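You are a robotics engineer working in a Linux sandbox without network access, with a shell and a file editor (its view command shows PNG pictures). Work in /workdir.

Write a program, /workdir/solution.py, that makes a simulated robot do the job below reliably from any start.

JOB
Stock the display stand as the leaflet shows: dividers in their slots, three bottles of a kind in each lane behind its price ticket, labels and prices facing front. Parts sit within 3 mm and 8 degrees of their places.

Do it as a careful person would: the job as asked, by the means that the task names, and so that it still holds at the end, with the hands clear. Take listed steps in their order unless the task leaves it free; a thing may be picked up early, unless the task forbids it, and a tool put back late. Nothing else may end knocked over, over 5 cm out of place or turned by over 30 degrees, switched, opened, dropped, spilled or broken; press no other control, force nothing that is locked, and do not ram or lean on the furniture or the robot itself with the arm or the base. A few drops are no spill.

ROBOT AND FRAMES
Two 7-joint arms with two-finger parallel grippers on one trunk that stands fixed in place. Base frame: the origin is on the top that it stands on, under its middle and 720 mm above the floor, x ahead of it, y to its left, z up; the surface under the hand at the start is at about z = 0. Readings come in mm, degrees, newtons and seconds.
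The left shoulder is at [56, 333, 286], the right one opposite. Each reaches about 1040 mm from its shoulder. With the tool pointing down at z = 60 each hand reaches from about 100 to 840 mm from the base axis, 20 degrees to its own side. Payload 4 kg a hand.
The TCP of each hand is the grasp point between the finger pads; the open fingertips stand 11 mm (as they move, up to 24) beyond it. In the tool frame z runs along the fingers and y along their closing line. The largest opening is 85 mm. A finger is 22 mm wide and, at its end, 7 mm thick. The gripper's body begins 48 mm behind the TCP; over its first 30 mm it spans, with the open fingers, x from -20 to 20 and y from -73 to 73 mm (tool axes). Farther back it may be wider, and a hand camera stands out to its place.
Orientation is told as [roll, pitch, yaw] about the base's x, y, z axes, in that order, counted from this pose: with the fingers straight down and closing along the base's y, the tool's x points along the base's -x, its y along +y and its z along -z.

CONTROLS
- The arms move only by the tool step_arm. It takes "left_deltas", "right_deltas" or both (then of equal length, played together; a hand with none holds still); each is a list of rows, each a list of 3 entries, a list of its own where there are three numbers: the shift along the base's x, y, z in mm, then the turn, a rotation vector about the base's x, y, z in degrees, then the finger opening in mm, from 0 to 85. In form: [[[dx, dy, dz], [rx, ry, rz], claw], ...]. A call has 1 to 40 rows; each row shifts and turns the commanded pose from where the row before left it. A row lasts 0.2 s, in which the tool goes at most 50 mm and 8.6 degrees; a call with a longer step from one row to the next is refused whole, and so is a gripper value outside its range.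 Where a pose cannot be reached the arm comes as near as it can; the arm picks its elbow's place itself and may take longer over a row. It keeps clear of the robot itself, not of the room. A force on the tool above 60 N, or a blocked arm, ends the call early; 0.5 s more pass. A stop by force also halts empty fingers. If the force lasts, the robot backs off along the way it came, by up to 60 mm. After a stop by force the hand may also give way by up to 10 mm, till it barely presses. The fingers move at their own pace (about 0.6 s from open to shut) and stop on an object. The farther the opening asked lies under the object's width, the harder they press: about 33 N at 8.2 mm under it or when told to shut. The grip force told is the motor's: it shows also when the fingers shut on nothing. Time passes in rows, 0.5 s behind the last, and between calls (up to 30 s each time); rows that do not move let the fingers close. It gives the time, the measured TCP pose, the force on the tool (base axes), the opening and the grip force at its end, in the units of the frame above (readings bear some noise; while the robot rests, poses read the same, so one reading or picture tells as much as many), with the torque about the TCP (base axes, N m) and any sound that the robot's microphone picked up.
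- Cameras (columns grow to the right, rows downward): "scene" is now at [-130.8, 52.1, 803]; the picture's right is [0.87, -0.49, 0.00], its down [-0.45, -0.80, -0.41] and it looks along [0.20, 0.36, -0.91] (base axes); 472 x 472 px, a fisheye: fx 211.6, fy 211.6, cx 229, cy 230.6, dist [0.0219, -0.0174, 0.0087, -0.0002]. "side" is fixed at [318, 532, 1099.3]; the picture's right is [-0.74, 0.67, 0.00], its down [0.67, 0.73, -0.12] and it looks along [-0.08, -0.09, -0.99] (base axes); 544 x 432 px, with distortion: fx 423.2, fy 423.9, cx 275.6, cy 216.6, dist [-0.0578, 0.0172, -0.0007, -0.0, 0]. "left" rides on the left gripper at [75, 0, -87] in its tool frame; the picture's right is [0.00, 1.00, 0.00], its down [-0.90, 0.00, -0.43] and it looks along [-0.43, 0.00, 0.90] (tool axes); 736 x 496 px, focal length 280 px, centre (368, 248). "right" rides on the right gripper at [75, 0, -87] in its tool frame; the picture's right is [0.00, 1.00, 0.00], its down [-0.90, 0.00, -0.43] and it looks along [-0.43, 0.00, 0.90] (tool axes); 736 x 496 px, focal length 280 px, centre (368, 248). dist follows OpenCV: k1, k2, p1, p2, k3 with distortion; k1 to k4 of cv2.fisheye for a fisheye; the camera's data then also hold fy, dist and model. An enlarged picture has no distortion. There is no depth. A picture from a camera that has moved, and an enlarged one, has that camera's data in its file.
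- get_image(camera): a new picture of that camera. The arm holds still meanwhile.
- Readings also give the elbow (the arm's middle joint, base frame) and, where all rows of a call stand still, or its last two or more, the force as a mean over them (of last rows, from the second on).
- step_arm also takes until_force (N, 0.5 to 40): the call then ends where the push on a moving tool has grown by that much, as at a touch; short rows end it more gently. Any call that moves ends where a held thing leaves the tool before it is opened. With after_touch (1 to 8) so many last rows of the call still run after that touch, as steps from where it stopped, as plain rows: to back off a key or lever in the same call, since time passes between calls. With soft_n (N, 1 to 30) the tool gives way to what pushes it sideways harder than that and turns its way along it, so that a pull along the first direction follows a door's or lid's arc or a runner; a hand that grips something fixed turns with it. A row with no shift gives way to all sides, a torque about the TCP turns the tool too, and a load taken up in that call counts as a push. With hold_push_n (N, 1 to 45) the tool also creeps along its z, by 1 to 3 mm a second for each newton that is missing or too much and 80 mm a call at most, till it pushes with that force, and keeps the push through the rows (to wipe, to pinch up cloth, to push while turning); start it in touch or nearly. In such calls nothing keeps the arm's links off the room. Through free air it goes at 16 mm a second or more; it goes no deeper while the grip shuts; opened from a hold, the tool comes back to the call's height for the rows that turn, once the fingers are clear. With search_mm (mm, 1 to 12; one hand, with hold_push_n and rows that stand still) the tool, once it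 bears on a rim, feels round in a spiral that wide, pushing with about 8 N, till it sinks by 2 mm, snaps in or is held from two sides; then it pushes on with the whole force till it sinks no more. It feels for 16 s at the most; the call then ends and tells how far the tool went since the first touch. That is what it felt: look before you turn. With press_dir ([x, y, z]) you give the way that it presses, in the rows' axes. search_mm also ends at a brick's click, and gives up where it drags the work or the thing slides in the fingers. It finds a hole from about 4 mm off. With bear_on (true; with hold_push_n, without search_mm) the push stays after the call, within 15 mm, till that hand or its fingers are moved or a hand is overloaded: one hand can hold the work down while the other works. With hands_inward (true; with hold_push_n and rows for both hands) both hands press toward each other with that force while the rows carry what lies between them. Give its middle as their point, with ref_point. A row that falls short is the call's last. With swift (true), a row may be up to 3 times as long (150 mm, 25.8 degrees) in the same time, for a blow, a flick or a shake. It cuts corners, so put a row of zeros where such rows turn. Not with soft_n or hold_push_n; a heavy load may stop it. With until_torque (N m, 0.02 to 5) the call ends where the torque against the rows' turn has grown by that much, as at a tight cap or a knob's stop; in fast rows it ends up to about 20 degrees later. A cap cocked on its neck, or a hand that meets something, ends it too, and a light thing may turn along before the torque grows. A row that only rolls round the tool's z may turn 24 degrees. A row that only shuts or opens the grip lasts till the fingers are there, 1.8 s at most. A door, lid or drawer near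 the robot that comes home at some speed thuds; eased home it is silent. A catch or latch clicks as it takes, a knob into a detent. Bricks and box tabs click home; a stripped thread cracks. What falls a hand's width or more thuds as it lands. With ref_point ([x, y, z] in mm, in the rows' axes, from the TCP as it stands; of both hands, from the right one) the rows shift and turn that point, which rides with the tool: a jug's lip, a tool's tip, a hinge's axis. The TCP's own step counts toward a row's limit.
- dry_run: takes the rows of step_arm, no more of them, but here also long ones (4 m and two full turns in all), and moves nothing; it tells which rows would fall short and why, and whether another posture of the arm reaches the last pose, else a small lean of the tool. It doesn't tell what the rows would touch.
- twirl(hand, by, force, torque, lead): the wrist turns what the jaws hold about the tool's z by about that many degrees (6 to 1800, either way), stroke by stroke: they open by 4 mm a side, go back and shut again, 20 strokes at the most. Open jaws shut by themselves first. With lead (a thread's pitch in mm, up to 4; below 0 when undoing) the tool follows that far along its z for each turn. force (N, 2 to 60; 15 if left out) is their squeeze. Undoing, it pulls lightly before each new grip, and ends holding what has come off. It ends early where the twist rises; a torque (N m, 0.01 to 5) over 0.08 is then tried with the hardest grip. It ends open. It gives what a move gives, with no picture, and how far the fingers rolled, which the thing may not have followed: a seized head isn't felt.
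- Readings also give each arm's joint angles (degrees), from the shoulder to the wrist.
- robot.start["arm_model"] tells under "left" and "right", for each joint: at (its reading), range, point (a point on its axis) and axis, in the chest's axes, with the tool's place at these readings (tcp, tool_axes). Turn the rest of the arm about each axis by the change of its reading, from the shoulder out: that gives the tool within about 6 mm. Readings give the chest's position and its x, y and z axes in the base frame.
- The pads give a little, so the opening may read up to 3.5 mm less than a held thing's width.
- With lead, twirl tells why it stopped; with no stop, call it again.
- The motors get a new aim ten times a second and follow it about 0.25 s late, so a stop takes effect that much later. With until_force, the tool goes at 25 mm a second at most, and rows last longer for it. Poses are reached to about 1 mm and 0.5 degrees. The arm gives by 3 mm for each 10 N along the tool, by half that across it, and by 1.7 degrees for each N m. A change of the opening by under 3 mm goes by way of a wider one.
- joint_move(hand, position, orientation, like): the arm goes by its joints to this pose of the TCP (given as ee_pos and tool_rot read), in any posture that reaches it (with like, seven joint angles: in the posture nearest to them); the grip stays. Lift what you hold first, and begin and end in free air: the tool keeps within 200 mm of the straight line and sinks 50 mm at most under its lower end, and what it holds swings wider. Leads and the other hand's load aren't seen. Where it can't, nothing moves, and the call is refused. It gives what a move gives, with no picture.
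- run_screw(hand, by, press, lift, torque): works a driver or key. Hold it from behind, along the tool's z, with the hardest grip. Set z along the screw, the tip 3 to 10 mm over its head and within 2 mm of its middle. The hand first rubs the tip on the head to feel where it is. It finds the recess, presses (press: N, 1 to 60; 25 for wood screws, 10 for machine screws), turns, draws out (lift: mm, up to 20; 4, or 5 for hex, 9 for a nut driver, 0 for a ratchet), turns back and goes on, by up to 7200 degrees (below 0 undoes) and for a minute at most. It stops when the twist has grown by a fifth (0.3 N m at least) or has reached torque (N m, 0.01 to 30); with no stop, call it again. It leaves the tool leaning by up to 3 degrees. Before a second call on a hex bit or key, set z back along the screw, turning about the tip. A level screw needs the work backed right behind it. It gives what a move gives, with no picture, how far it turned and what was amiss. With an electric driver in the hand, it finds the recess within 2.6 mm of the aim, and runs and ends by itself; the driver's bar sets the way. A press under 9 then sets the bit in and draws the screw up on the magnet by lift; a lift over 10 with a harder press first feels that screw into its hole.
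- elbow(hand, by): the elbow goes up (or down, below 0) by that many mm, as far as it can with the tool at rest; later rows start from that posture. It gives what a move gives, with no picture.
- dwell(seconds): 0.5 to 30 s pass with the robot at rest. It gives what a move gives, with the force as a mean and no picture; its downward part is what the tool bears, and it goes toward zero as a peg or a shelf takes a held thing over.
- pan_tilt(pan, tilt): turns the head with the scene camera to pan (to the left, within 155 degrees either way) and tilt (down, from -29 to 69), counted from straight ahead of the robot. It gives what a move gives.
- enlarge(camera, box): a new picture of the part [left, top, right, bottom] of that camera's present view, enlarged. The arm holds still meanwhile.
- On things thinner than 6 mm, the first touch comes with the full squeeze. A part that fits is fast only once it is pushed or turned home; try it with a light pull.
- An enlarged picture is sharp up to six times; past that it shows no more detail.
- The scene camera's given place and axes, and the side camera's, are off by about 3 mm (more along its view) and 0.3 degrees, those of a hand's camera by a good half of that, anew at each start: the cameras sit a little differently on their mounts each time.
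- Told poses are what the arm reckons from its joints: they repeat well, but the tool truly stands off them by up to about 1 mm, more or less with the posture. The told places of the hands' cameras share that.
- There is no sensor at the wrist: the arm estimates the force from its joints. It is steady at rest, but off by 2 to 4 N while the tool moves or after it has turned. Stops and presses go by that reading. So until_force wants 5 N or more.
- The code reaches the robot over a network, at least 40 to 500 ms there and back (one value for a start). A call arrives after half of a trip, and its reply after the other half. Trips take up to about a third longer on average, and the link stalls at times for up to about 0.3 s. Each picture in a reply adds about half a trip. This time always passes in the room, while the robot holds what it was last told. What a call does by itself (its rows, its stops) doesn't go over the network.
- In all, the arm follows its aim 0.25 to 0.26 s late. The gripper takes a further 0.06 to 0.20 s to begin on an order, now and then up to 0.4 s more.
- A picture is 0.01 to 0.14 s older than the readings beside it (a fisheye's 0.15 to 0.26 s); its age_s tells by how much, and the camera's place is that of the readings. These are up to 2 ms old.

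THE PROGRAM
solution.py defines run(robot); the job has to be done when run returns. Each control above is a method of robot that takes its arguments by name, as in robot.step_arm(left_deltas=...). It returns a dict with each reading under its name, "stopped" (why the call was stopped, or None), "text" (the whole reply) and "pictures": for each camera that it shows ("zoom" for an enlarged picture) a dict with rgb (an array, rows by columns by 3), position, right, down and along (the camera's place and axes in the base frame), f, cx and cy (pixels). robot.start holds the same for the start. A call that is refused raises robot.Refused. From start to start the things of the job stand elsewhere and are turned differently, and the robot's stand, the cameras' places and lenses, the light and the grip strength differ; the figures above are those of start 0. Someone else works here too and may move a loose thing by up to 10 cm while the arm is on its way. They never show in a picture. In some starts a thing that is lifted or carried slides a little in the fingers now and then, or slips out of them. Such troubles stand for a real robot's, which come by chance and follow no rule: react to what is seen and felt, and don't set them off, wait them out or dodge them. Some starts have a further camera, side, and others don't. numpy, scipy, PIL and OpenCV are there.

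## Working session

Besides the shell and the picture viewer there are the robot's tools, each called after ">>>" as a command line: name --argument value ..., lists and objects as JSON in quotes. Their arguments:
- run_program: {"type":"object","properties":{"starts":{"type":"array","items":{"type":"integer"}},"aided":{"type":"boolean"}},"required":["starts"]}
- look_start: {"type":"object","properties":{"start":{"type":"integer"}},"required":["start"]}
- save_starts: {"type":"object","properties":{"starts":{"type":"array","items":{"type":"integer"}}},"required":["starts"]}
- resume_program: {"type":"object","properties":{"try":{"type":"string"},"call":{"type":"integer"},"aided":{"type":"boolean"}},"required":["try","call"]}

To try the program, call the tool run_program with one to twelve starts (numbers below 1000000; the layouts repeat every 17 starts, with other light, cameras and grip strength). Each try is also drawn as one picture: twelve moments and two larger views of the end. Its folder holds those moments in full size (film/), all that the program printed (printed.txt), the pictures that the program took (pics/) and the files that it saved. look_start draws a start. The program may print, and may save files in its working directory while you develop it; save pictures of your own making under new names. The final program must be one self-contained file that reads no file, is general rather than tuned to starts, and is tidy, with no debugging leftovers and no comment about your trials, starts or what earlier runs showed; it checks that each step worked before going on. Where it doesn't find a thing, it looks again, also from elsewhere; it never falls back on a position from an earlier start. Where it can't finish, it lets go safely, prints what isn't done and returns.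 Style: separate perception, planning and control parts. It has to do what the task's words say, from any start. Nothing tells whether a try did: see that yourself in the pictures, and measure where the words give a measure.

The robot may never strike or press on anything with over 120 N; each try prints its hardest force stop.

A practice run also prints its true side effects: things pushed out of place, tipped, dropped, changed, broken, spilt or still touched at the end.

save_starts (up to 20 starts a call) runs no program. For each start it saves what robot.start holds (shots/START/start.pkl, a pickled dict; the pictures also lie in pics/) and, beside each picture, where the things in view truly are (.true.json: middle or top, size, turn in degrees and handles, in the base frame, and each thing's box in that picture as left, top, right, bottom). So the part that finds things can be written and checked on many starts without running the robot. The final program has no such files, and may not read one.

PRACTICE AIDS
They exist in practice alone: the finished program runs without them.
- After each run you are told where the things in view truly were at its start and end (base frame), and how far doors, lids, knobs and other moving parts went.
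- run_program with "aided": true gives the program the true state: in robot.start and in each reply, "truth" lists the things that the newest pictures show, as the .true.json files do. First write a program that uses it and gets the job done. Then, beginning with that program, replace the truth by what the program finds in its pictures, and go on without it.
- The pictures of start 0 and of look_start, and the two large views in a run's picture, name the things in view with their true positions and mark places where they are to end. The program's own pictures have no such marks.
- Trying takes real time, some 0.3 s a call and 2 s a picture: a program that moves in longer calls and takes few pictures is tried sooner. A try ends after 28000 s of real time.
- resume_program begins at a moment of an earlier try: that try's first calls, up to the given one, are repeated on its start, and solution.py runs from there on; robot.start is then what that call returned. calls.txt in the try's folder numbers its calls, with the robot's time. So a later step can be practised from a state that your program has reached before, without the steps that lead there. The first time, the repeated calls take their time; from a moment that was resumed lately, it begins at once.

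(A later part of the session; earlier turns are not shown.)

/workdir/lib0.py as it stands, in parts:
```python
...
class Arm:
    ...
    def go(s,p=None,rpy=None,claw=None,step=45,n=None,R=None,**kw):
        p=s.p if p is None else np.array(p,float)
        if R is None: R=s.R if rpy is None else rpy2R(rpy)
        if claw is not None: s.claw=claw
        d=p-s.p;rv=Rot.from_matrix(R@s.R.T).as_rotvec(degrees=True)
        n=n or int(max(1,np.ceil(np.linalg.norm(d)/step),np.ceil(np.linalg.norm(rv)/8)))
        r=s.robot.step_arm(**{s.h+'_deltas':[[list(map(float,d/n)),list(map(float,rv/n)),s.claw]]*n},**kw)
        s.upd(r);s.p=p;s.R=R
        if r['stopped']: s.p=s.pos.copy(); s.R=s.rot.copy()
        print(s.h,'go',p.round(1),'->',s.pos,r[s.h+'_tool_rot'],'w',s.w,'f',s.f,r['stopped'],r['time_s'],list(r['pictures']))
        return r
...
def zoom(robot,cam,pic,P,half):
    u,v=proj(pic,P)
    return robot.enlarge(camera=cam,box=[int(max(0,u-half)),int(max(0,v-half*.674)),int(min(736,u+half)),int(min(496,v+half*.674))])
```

>>> run_program --starts '[0]' --aided true

```text
start 0: the program ran to its end; ended at 18 s after 19 calls; force stops 0; side effects: none; picture: runs/002_start0/film.png
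truly, at the start (base frame, mm): display stand middle [293.0, 356.0, 37.0], turned -91.0 degrees; lane divider middle [367.0, 188.0, 30.0], turned -89.0 degrees; lane divider middle [368.0, 152.0, 30.0], turned -89.0 degrees; lane divider middle [369.0, 116.0, 30.0], turned -89.0 degrees; lane divider middle [370.0, 80.0, 30.0], turned -89.0 degrees; price ticket middle [169.0, 0.0, 29.0], turned -73.0 degrees; price ticket middle [118.0, 169.0, 29.0], turned -73.0 degrees; price ticket middle [143.0, 84.0, 29.0], turned -73.0 degrees; sealed lutein bottle middle [232.0, 544.0, 51.0], turned -58.0 degrees; sealed iron bottle middle [109.0, 597.0, 57.0], turned -163.0 degrees; sealed fish oil bottle middle [213.0, 627.0, 47.0], turned -79.0 degrees; sealed fish oil bottle middle [334.0, 527.0, 47.0], turned -126.0 degrees; sealed lutein bottle middle [331.0, 627.0, 51.0], turned -29.0 degrees; sealed iron bottle middle [320.0, 713.0, 57.0], turned -82.0 degrees; sealed iron bottle middle [442.0, 531.0, 57.0], turned -27.0 degrees; sealed fish oil bottle middle [414.0, 635.0, 47.0], turned -176.0 degrees
truly, at the end (base frame, mm): display stand middle [293.0, 356.0, 37.0], turned -91.0 degrees; lane divider middle [367.0, 188.0, 30.0], turned -89.0 degrees; lane divider middle [368.0, 152.0, 30.0], turned -89.0 degrees; lane divider middle [369.0, 116.0, 30.0], turned -89.0 degrees; lane divider middle [370.0, 80.0, 30.0], turned -89.0 degrees; price ticket middle [169.0, 0.0, 29.0], turned -73.0 degrees; price ticket middle [118.0, 169.0, 29.0], turned -73.0 degrees; price ticket middle [143.0, 84.0, 29.0], turned -73.0 degrees; sealed lutein bottle middle [232.0, 544.0, 51.0], turned -58.0 degrees; sealed iron bottle middle [109.0, 597.0, 57.0], turned -163.0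 degrees; sealed fish oil bottle middle [213.0, 627.0, 47.0], turned -79.0 degrees; sealed fish oil bottle middle [334.0, 527.0, 47.0], turned -126.0 degrees; sealed lutein bottle middle [331.0, 627.0, 51.0], turned -29.0 degrees; sealed iron bottle middle [320.0, 713.0, 57.0], turned -82.0 degrees; sealed iron bottle middle [442.0, 531.0, 57.0], turned -27.0 degrees; sealed fish oil bottle middle [414.0, 635.0, 47.0], turned -176.0 degrees
right go [400. 330. 300.] -> [397.4 308.9 297.6] [0.3, -23.4, -0.2] w 85.1 f [ 0.  -0.7  0. ] None 3.0 []
time_s: 3.0
left_ee_pos: [168.3, 662.6, 321.0]
left_tool_rot: [0.0, 0.1, -0.1]
left_contact_force: [1.1, 0.5, -0.7]
left_torque: [0.09, 0.31, -0.02]
left_width: 85.1
left_finger_force: 0.0
left_joint angles: [-51.2, 5.9, 23.4, 98.1, -2.3, 76.5, -104.9]
left_elbow: [83.9, 369.1, 704.1]
right_ee_pos: [397.4, 308.9, 297.6]
right_tool_rot: [0.3, -23.4, -0.2]
right_contact_force: [0.0, -0.7, 0.0]
right_torque: [0.08, -0.03, 0.0]
right_width: 85.1
right_finger_force: 0.0
right_joint angles: [71.4, 65.3, 8.1, 1.9, 14.7, 103.5, 115.9]
right_elbow: [187.0, 31.1, 461.0]
right hand out of reach, approached as far as the arm can: row 7 (row 7: joint 4 at its end (1 is at the shoulder); short by 21.0 mm and 2.0 degrees)
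right joints allow a turn about the tool's z of: [290.0, -50.0]
chest position: [0.2, 0.2, 285.8]
chest axes: [[1.0, 0.0, 0.0], [0.0, 1.0, 0.0], [0.0, 0.0, 1.0]]
head pan, tilt: [60.7, 65.7]
taken dict_keys(['stopped', 'text', 'taken', 'truth', 'pictures'])
3.07 times; it has an f, cx and cy of its own {'position': array([294.5, 309. , 347.6]), 'right': array([6.0e-04, 1.0e+00, 5.6e-03]), 'down': array([ 0.658 , -0.0046,  0.753 ]), 'along': array([ 0.753 ,  0.0032, -0.658 ]), 'f': 858.9, 'cx': 729.9, 'cy': 640.5, 'age_s': 0.095, 'rgb': (496, 736, 3)}
time_s: 5.6
left_ee_pos: [168.3, 662.6, 321.0]
left_tool_rot: [0.0, 0.1, -0.1]
left_contact_force: [1.1, 0.5, -1.0]
left_torque: [0.1, 0.27, 0.04]
left_width: 85.1
left_finger_force: 0.1
left_joint angles: [-51.2, 5.9, 23.4, 98.1, -2.3, 76.5, -104.9]
left_elbow: [83.9, 369.1, 704.1]
right_ee_pos: [397.5, 308.8, 297.5]
right_tool_rot: [0.3, -23.4, -0.2]
right_contact_force: [-0.2, -1.4, -0.1]
right_torque: [0.16, -0.04, 0.05]
right_width: 85.1
right_finger_force: 0.0
right_joint angles: [71.4, 65.3, 8.0, 1.9, 14.7, 103.5, 116.0]
right_elbow: [187.0, 31.1, 461.0]
chest position: [0.2, 0.2, 285.8]
chest axes: [[1.0, 0.0, 0.0], [0.0, 1.0, 0.0], [0.0, 0.0, 1.0]]
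head pan, tilt: [20.0, 42.0]
right go [280. 356. 180.] -> [277.7 335.5 176.5] [0.1, 1.7, 0.1] w 85.1 f [ 0.8 -0.1  0.5] None 7.6 []
right go [150.  84. 100.] -> [148.1  63.   97.6] [0.4, -8.3, 16.9] w 85.1 f [0.9 0.4 0.5] None 11.6 []
right go [330. 134. 120.] -> [327.1 113.  117.8] [0.1, 1.5, 0.0] w 85.1 f [0.3 1.2 0.1] None 14.1 []
right go [370.  20. 100.] -> [367.4  -1.3  97.1] [0.1, -18.8, 90.0] w 85.1 f [ 1.1 -0.7  1.4] None 17.5 []
```

```bash
cd /workdir; ls runs/002_start0 runs/002_start0/*/; cat runs/002_start0/calls.txt
```

```text
runs/002_start0:
calls.txt
film
film.png
pics
printed.txt
solution.py

runs/002_start0/film/:
00_0s.png
01_0s.png
02_6s.png
03_6s.png
04_6s.png
05_6s.png
06_12s.png
07_12s.png
08_17s.png
09_17s.png
10_18s.png
11_18s.png

runs/002_start0/pics/:
000_left.json
000_left.png
000_right.json
000_right.png
000_scene.json
000_scene.png
000_side.json
000_side.png
002_right.json
002_right.png
003_zoom.json
003_zoom.png
004_zoom.json
004_zoom.png
005_zoom.json
005_zoom.png
006_zoom.json
006_zoom.png
009_scene.json
009_scene.png
010_zoom.json
010_zoom.png
012_right.json
012_right.png
013_zoom.json
013_zoom.png
014_zoom.json
014_zoom.png
017_right.json
017_right.png
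019_right.json
019_right.png
022_right.json
022_right.png
1 3.0 s step_arm
2 3.2 s get_image
3 3.4 s enlarge
4 3.5 s enlarge
5 3.7 s enlarge
6 3.9 s enlarge
7 5.6 s pan_tilt
8 5.7 s get_image
9 5.8 s enlarge
10 7.6 s step_arm
11 7.7 s get_image
12 7.9 s enlarge
13 8.1 s enlarge
14 11.6 s step_arm
15 11.7 s get_image
16 14.1 s step_arm
17 14.2 s get_image
18 17.5 s step_arm
19 17.6 s get_image
```

View /workdir/runs/002_start0/pics/002_right.png

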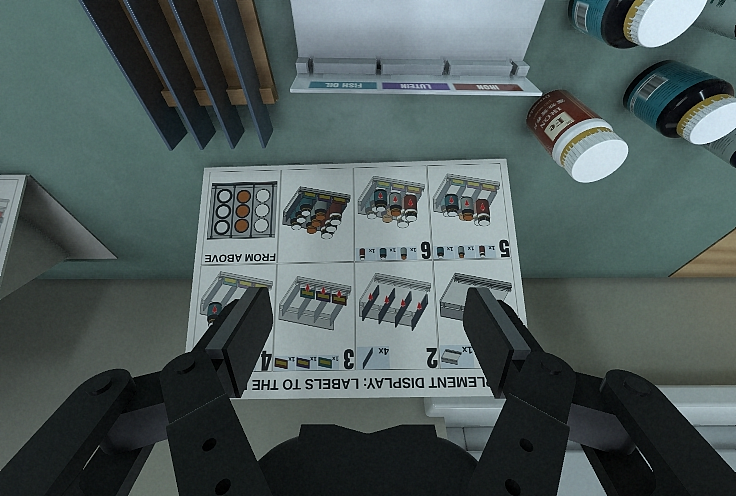

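```bash
cd /workdir; cat > mont.py <<'E'
import sys
from PIL import Image
out=sys.argv[1];cols=int(sys.argv[2]);sc=float(sys.argv[3]);fs=sys.argv[4:]
ims=[Image.open(f).convert('RGB') for f in fs]
ims=[i.resize((int(i.width*sc),int(i.height*sc)),Image.LANCZOS) for i in ims]
w=max(i.width for i in ims);h=max(i.height for i in ims)
W=Image.new('RGB',(w*cols,h*((len(ims)+cols-1)//cols)))
for j,i in enumerate(ims): W.paste(i,((j%cols)*w,(j//cols)*h))
W.save(out)
E
P=runs/002_start0/pics; python3 mont.py v/a.png 2 1 $P/00[3-6]_zoom.png; python3 mont.py v/b.png 2 1 $P/012_right.png $P/01[34]_zoom.png $P/017_right.png $P/019_right.png $P/022_right.png
```

```text
(no output)
```

View /workdir/v/a.png

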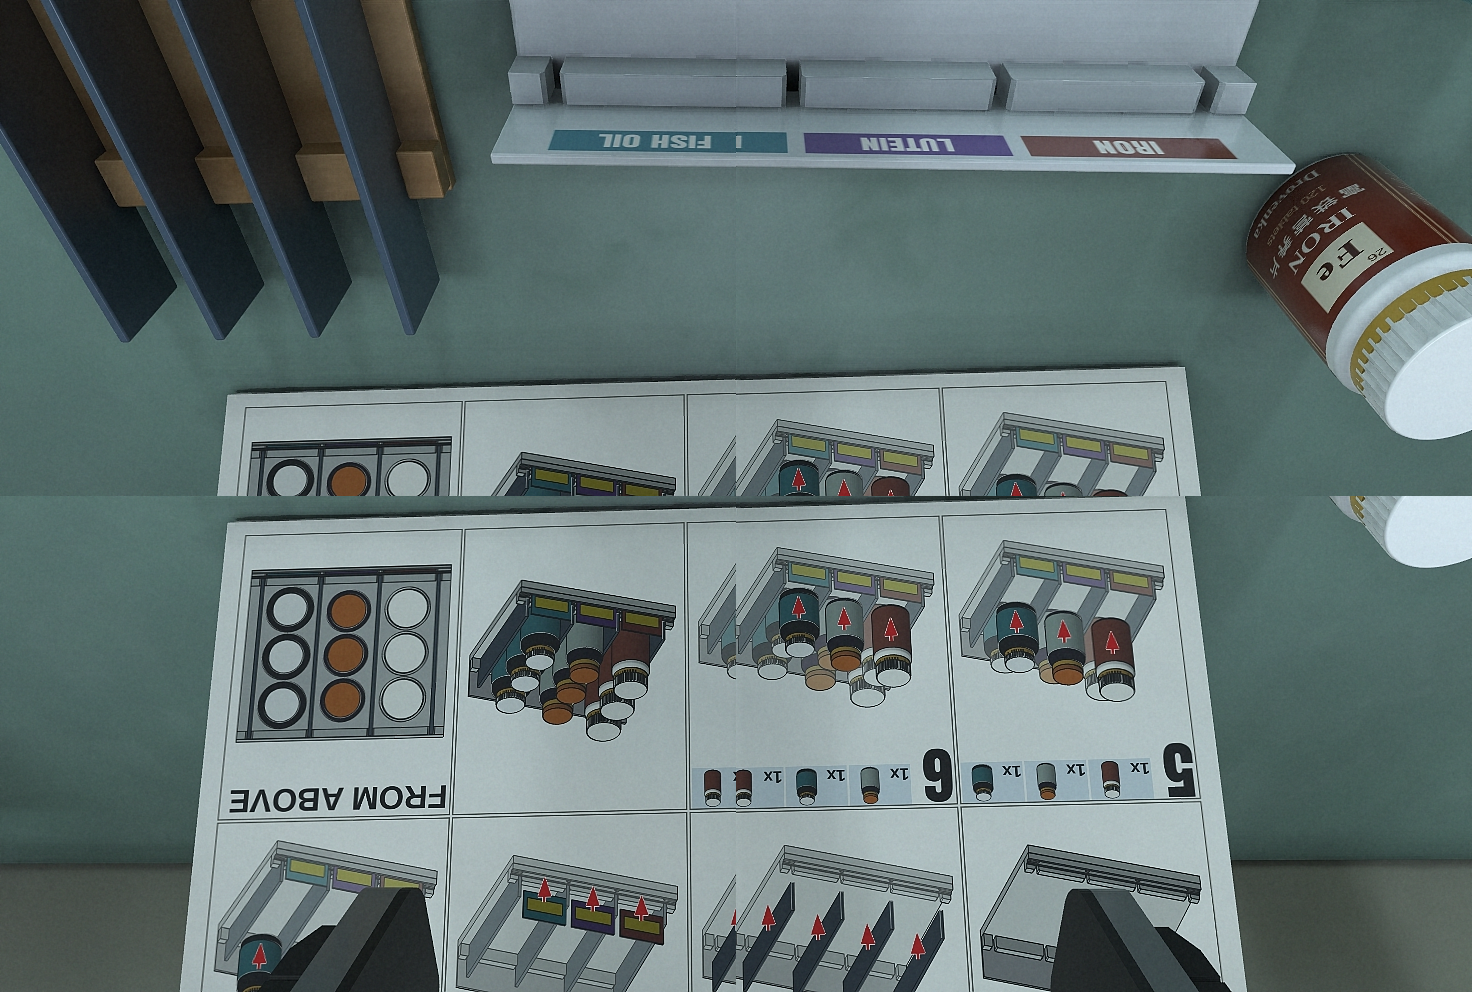

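View /workdir/v/b.png

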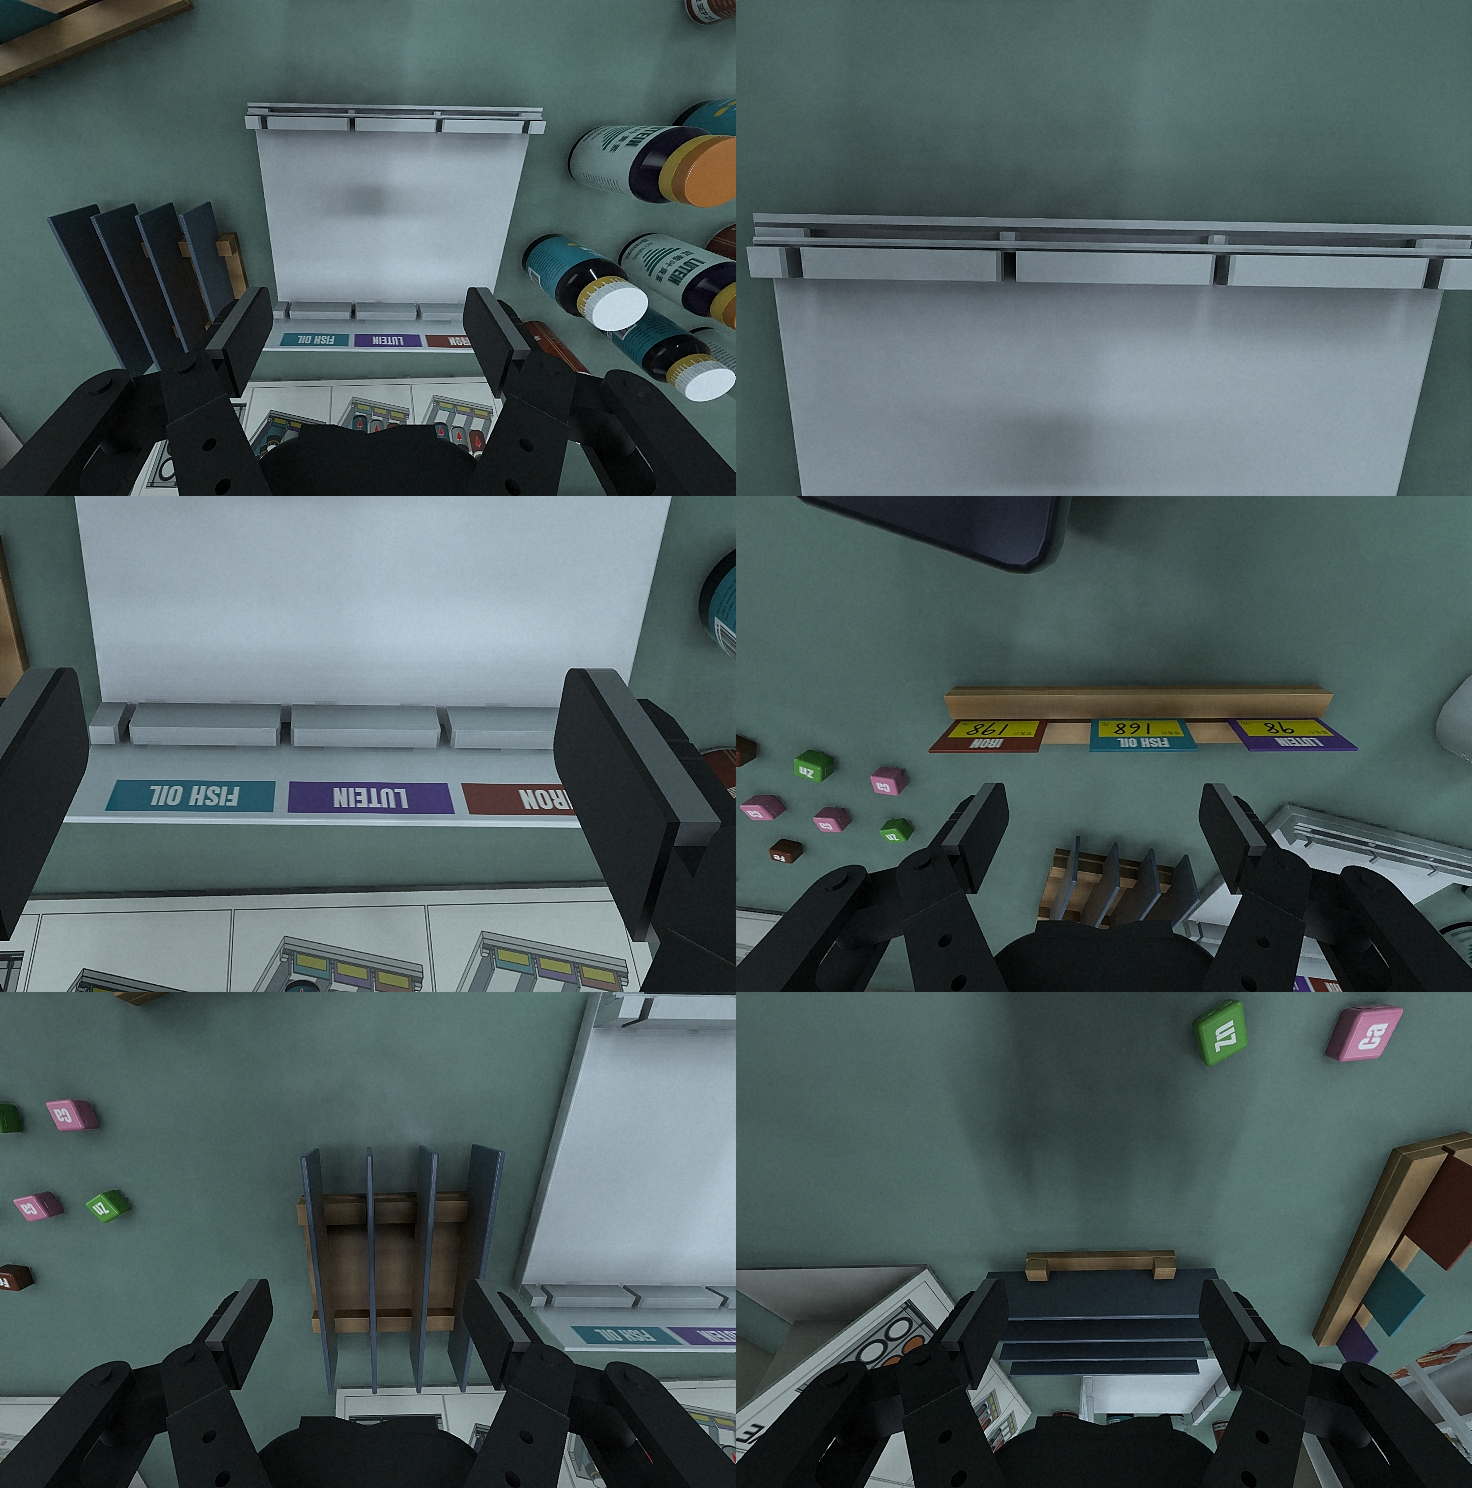

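```bash
cd /workdir; sed -i "s/if r\['stopped'\]: s.p/if r['stopped'] or 'out of reach' in r['text']: s.p/" lib0.py; cat lib0.py > solution.py; cat >> solution.py <<'E'
def run(robot):
    L=Arm(robot,'left');R=Arm(robot,'right')
    R.go([300,-200,300])
    def pic(): return robot.get_image(camera='left')['pictures']['left']
    L.go([500,310,330],[0,-25,0])
    p=pic()
    for y in (130,250,370,490):
        zoom(robot,'left',p,[640,y,140],80)
    L.go([500,130,180],[0,-15,0])
    p=pic()
    zoom(robot,'left',p,[555,135,30],130)
    # stand
    L.go([290,356,110],[0,0,0]); p=pic()
    for y in (260,325,390,455): zoom(robot,'left',p,[200,y,20],70)
    L.go([200,356,80],[0,-15,0]); p=pic()
    for y in (280,440): zoom(robot,'left',p,[200,y,20],130)
    L.go([450,356,140],[0,0,0]); p=pic()
    for y in (260,325,390,455): zoom(robot,'left',p,[385,y,20],70)
    L.go([293,230,120],[0,-15,90]); p=pic()
    for x in (205,385): zoom(robot,'left',p,[x,240,20],65)
E
```

```text
(no output)
```

>>> run_program --starts '[0]' --aided true

```text
start 0: the program ran to its end; ended at 24 s after 30 calls; force stops 0; side effects: none; picture: runs/003_start0/film.png
truly, at the start (base frame, mm): display stand middle [293.0, 356.0, 37.0], turned -91.0 degrees; lane divider middle [367.0, 188.0, 30.0], turned -89.0 degrees; lane divider middle [368.0, 152.0, 30.0], turned -89.0 degrees; lane divider middle [369.0, 116.0, 30.0], turned -89.0 degrees; lane divider middle [370.0, 80.0, 30.0], turned -89.0 degrees; price ticket middle [169.0, 0.0, 29.0], turned -73.0 degrees; price ticket middle [118.0, 169.0, 29.0], turned -73.0 degrees; price ticket middle [143.0, 84.0, 29.0], turned -73.0 degrees; sealed lutein bottle middle [232.0, 544.0, 51.0], turned -58.0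 degrees; sealed iron bottle middle [109.0, 597.0, 57.0], turned -163.0 degrees; sealed fish oil bottle middle [213.0, 627.0, 47.0], turned -79.0 degrees; sealed fish oil bottle middle [334.0, 527.0, 47.0], turned -126.0 degrees; sealed lutein bottle middle [331.0, 627.0, 51.0], turned -29.0 degrees; sealed iron bottle middle [320.0, 713.0, 57.0], turned -82.0 degrees; sealed iron bottle middle [442.0, 531.0, 57.0], turned -27.0 degrees; sealed fish oil bottle middle [414.0, 635.0, 47.0], turned -176.0 degrees
truly, at the end (base frame, mm): display stand middle [293.0, 356.0, 37.0], turned -91.0 degrees; lane divider middle [367.0, 188.0, 30.0], turned -89.0 degrees; lane divider middle [368.0, 152.0, 30.0], turned -89.0 degrees; lane divider middle [369.0, 116.0, 30.0], turned -89.0 degrees; lane divider middle [370.0, 80.0, 30.0], turned -89.0 degrees; price ticket middle [169.0, 0.0, 29.0], turned -73.0 degrees; price ticket middle [118.0, 169.0, 29.0], turned -73.0 degrees; price ticket middle [143.0, 84.0, 29.0], turned -73.0 degrees; sealed lutein bottle middle [232.0, 544.0, 51.0], turned -58.0 degrees; sealed iron bottle middle [109.0, 597.0, 57.0], turned -163.0 degrees; sealed fish oil bottle middle [213.0, 627.0, 47.0], turned -79.0 degrees; sealed fish oil bottle middle [334.0, 527.0, 47.0], turned -126.0 degrees; sealed lutein bottle middle [331.0, 627.0, 51.0], turned -29.0 degrees; sealed iron bottle middle [320.0, 713.0, 57.0], turned -82.0 degrees; sealed iron bottle middle [442.0, 531.0, 57.0], turned -27.0 degrees; sealed fish oil bottle middle [414.0, 635.0, 47.0], turned -176.0 degrees
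right go [ 300. -200.  300.] -> [ 299.2 -200.8  299.9] [0.3, -0.1, 0.1] w 85.1 f [ 0.5 -0.5  0. ] None 1.8 []
left go [500. 310. 330.] -> [500.  309.5 330.3] [0.0, -24.9, 0.2] w 85.1 f [ 0.2 -1.1  1.1] None 8.0 []
left go [500. 130. 180.] -> [499.8 129.6 179.8] [0.4, -15.0, 0.1] w 85.1 f [0.1 0.1 0.3] None 10.7 []
left go [290. 356. 110.] -> [291.2 355.1 109.9] [0.1, 0.1, 0.1] w 85.1 f [ 0.1 -0.6 -0.2] None 14.1 []
left go [200. 356.  80.] -> [273.  355.1 103.5] [0.0, -2.9, 0.0] w 85.1 f [ 0.2 -0.4  0.9] None 16.2 []
left go [450. 356. 140.] -> [449.7 356.4 140.4] [0.2, -0.1, 0.2] w 85.1 f [ 0.3 -1.5  0.1] None 19.1 []
left go [293. 230. 120.] -> [324.2 257.4 124.6] [2.0, -12.4, 70.6] w 85.1 f [-0.2  0.3  3.2] None 23.0 []
```

```bash
cd /workdir; P=runs/003_start0/pics; ls $P/*.png | xargs -n1 basename | tr '\n' ' '; Z=($(ls $P/*zoom.png)); python3 mont.py v/a.png 2 1 ${Z[@]:0:5}; python3 -c "
from PIL import Image; Image.open('v/a.png').rotate(180).save('v/a.png')";  python3 mont.py v/b.png 2 1 ${Z[@]:5:4} ${Z[@]:11:2} ${Z[@]:15:2}
```

```text
000_left.png 000_right.png 000_scene.png 000_side.png 004_left.png 005_zoom.png 006_zoom.png 007_zoom.png 008_zoom.png 010_left.png 011_zoom.png 014_left.png 015_zoom.png 016_zoom.png 017_zoom.png 018_zoom.png 020_left.png 021_zoom.png 022_zoom.png 025_left.png 026_zoom.png 027_zoom.png 028_zoom.png 029_zoom.png 031_left.png 032_zoom.png 033_zoom.png 
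```

View /workdir/v/a.png

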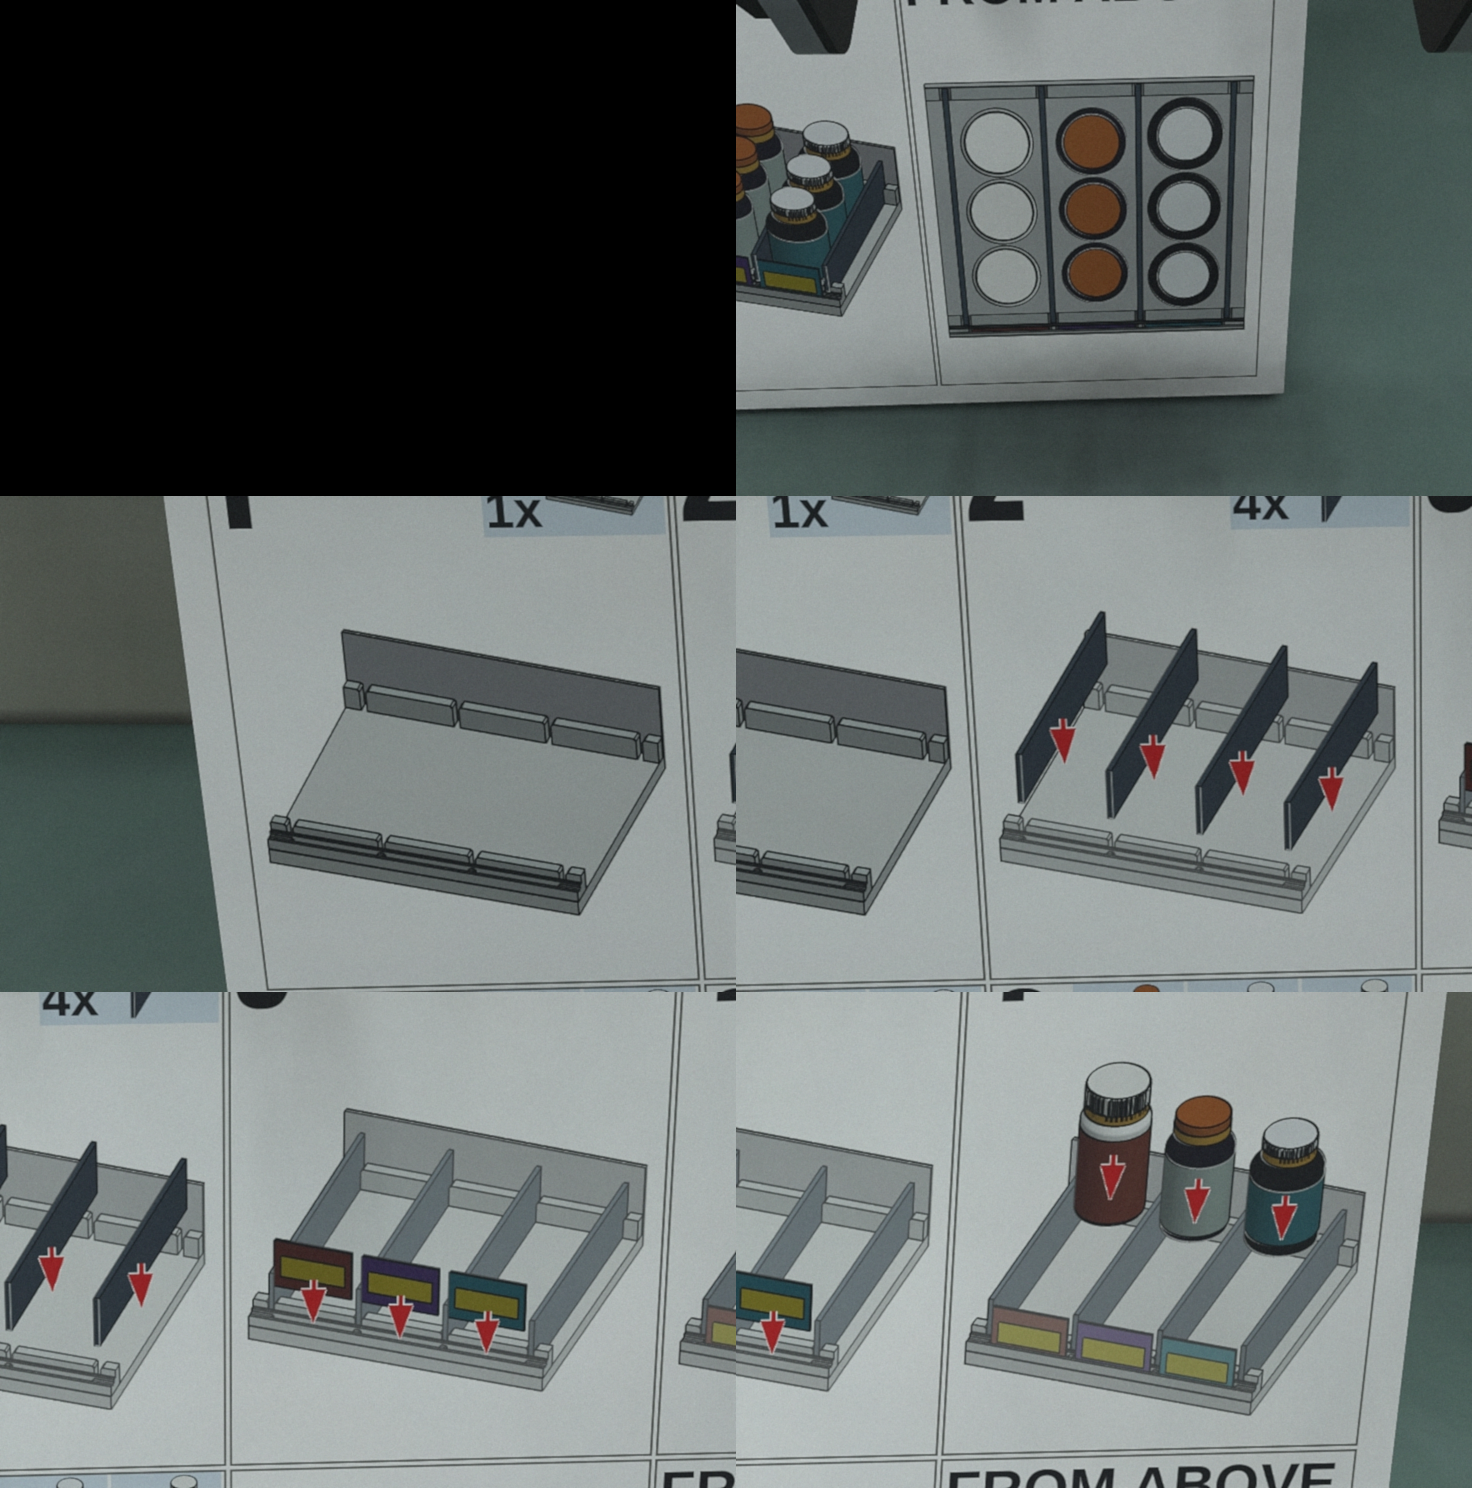

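View /workdir/v/b.png

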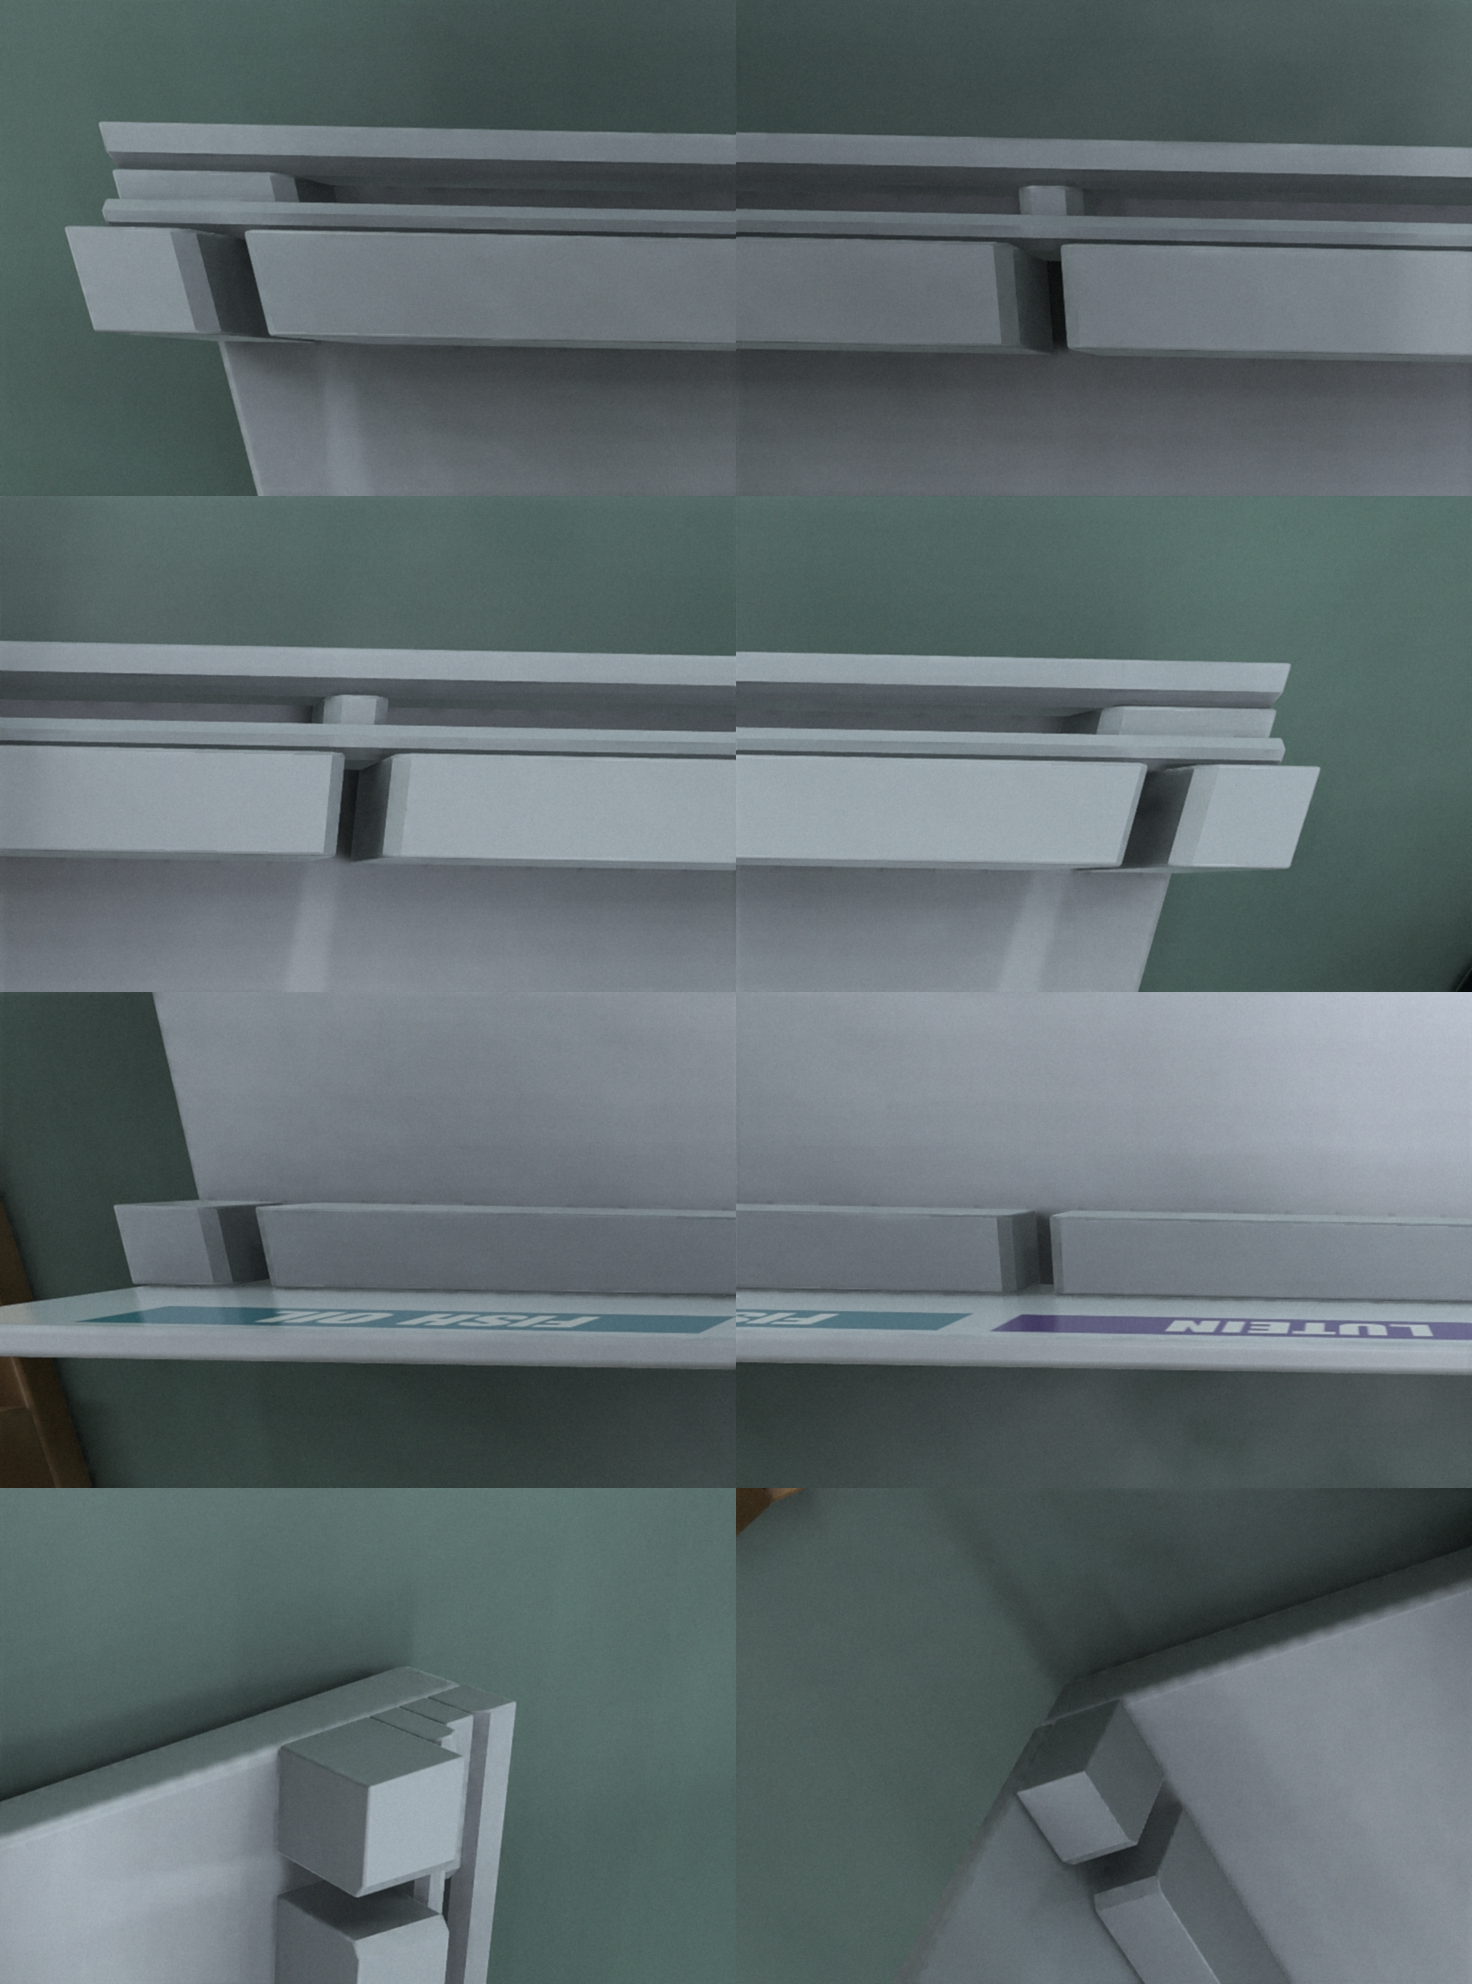

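```bash
cd /workdir; cat > t1.py <<'E'
import cv2,numpy as np
im=cv2.imread('runs/003_start0/pics/011_zoom.png')[::-1,::-1].copy()
src=np.float32([[924.3-736,84.3],[1254-736,75.6],[1243.5-736,328.8],[949.3-736,336.6]])
S=6;m=10
dst=np.float32([[m,m],[m+232,m],[m+232,m+204],[m,m+204]])*S
H=cv2.getPerspectiveTransform(src,dst)
o=cv2.warpPerspective(im,H,((232+2*m)*S,(204+2*m)*S),flags=cv2.INTER_CUBIC)
o=np.clip(o*1.8,0,255).astype(np.uint8)
g=cv2.cvtColor(o,cv2.COLOR_BGR2GRAY).astype(np.float32)
from scipy.ndimage import map_coordinates as mc
from scipy.optimize import minimize
a=np.linspace(0,2*np.pi,200)
for lane,(x,r) in enumerate([(-66,23),(0,20),(66,19.5)]):
    for y in (60,3,-53):
        def f(p):
            s=lambda rr: mc(g,[(m+102-p[1]+rr*np.sin(a))*S,(m+116+p[0]+rr*np.cos(a))*S],order=1).mean()
            return s(p[2]+.5)-s(p[2]-.5)
        best=min((minimize(f,[x+dx,y+dy,r],method='Nelder-Mead') for dx in(-1,1) for dy in (-1,1)),key=lambda q:q.fun)
        print(best.x.round(2))
def mins(prof,conv):
    print([round(conv(i/S),1) for i in range(3,len(prof)-3) if prof[i]==prof[i-3:i+4].min() and prof[i]<prof[max(0,i-10):i+10].max()-8])
mins(g[(m+60)*S:(m+75)*S].mean(0),lambda v:v-m-116)
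mins(g[:,(m+3)*S:(m+10)*S].mean(1),lambda v:m+102-v)
mins(g[:,(m+222)*S:(m+229)*S].mean(1),lambda v:m+102-v)
mins(g[:,(m+114)*S:(m+118)*S].mean(1),lambda v:m+102-v)
cv2.imwrite('v/a.png',o)
E
python3 t1.py
```

```text
[-68.15  57.41  22.61]
[-68.02   3.55  22.57]
[-67.95 -50.29  22.54]
[ 0.35 57.62 20.72]
[ 0.32  4.88 20.75]
[ -1.09 -49.49  20.74]
[68.14 60.02 19.19]
[68.24  3.3  19.16]
[ 68.31 -53.38  19.16]
[-116.2, -103.8, -101.0, -84.7, -35.7, -32.7, 29.2, 32.5, 35.7, 74.7, 100.5, 103.3, 115.5]
[102.7, 99.5, 90.3, -83.0, -92.8, -94.2, -98.5, -101.7]
[102.0, 98.8, 96.0, 89.8, -82.7, -93.7, -98.2, -101.3]
[102.2, 99.2, 92.8, 90.2, 87.2, 85.7, 81.2, 79.0, 75.8, 35.2, 32.5, 28.0, 26.3, 23.2, -17.8, -19.8, -24.5, -26.3, -29.7, -70.5, -72.7, -76.7, -79.3, -82.7, -87.2, -92.7, -94.5, -96.8, -101.5]
```

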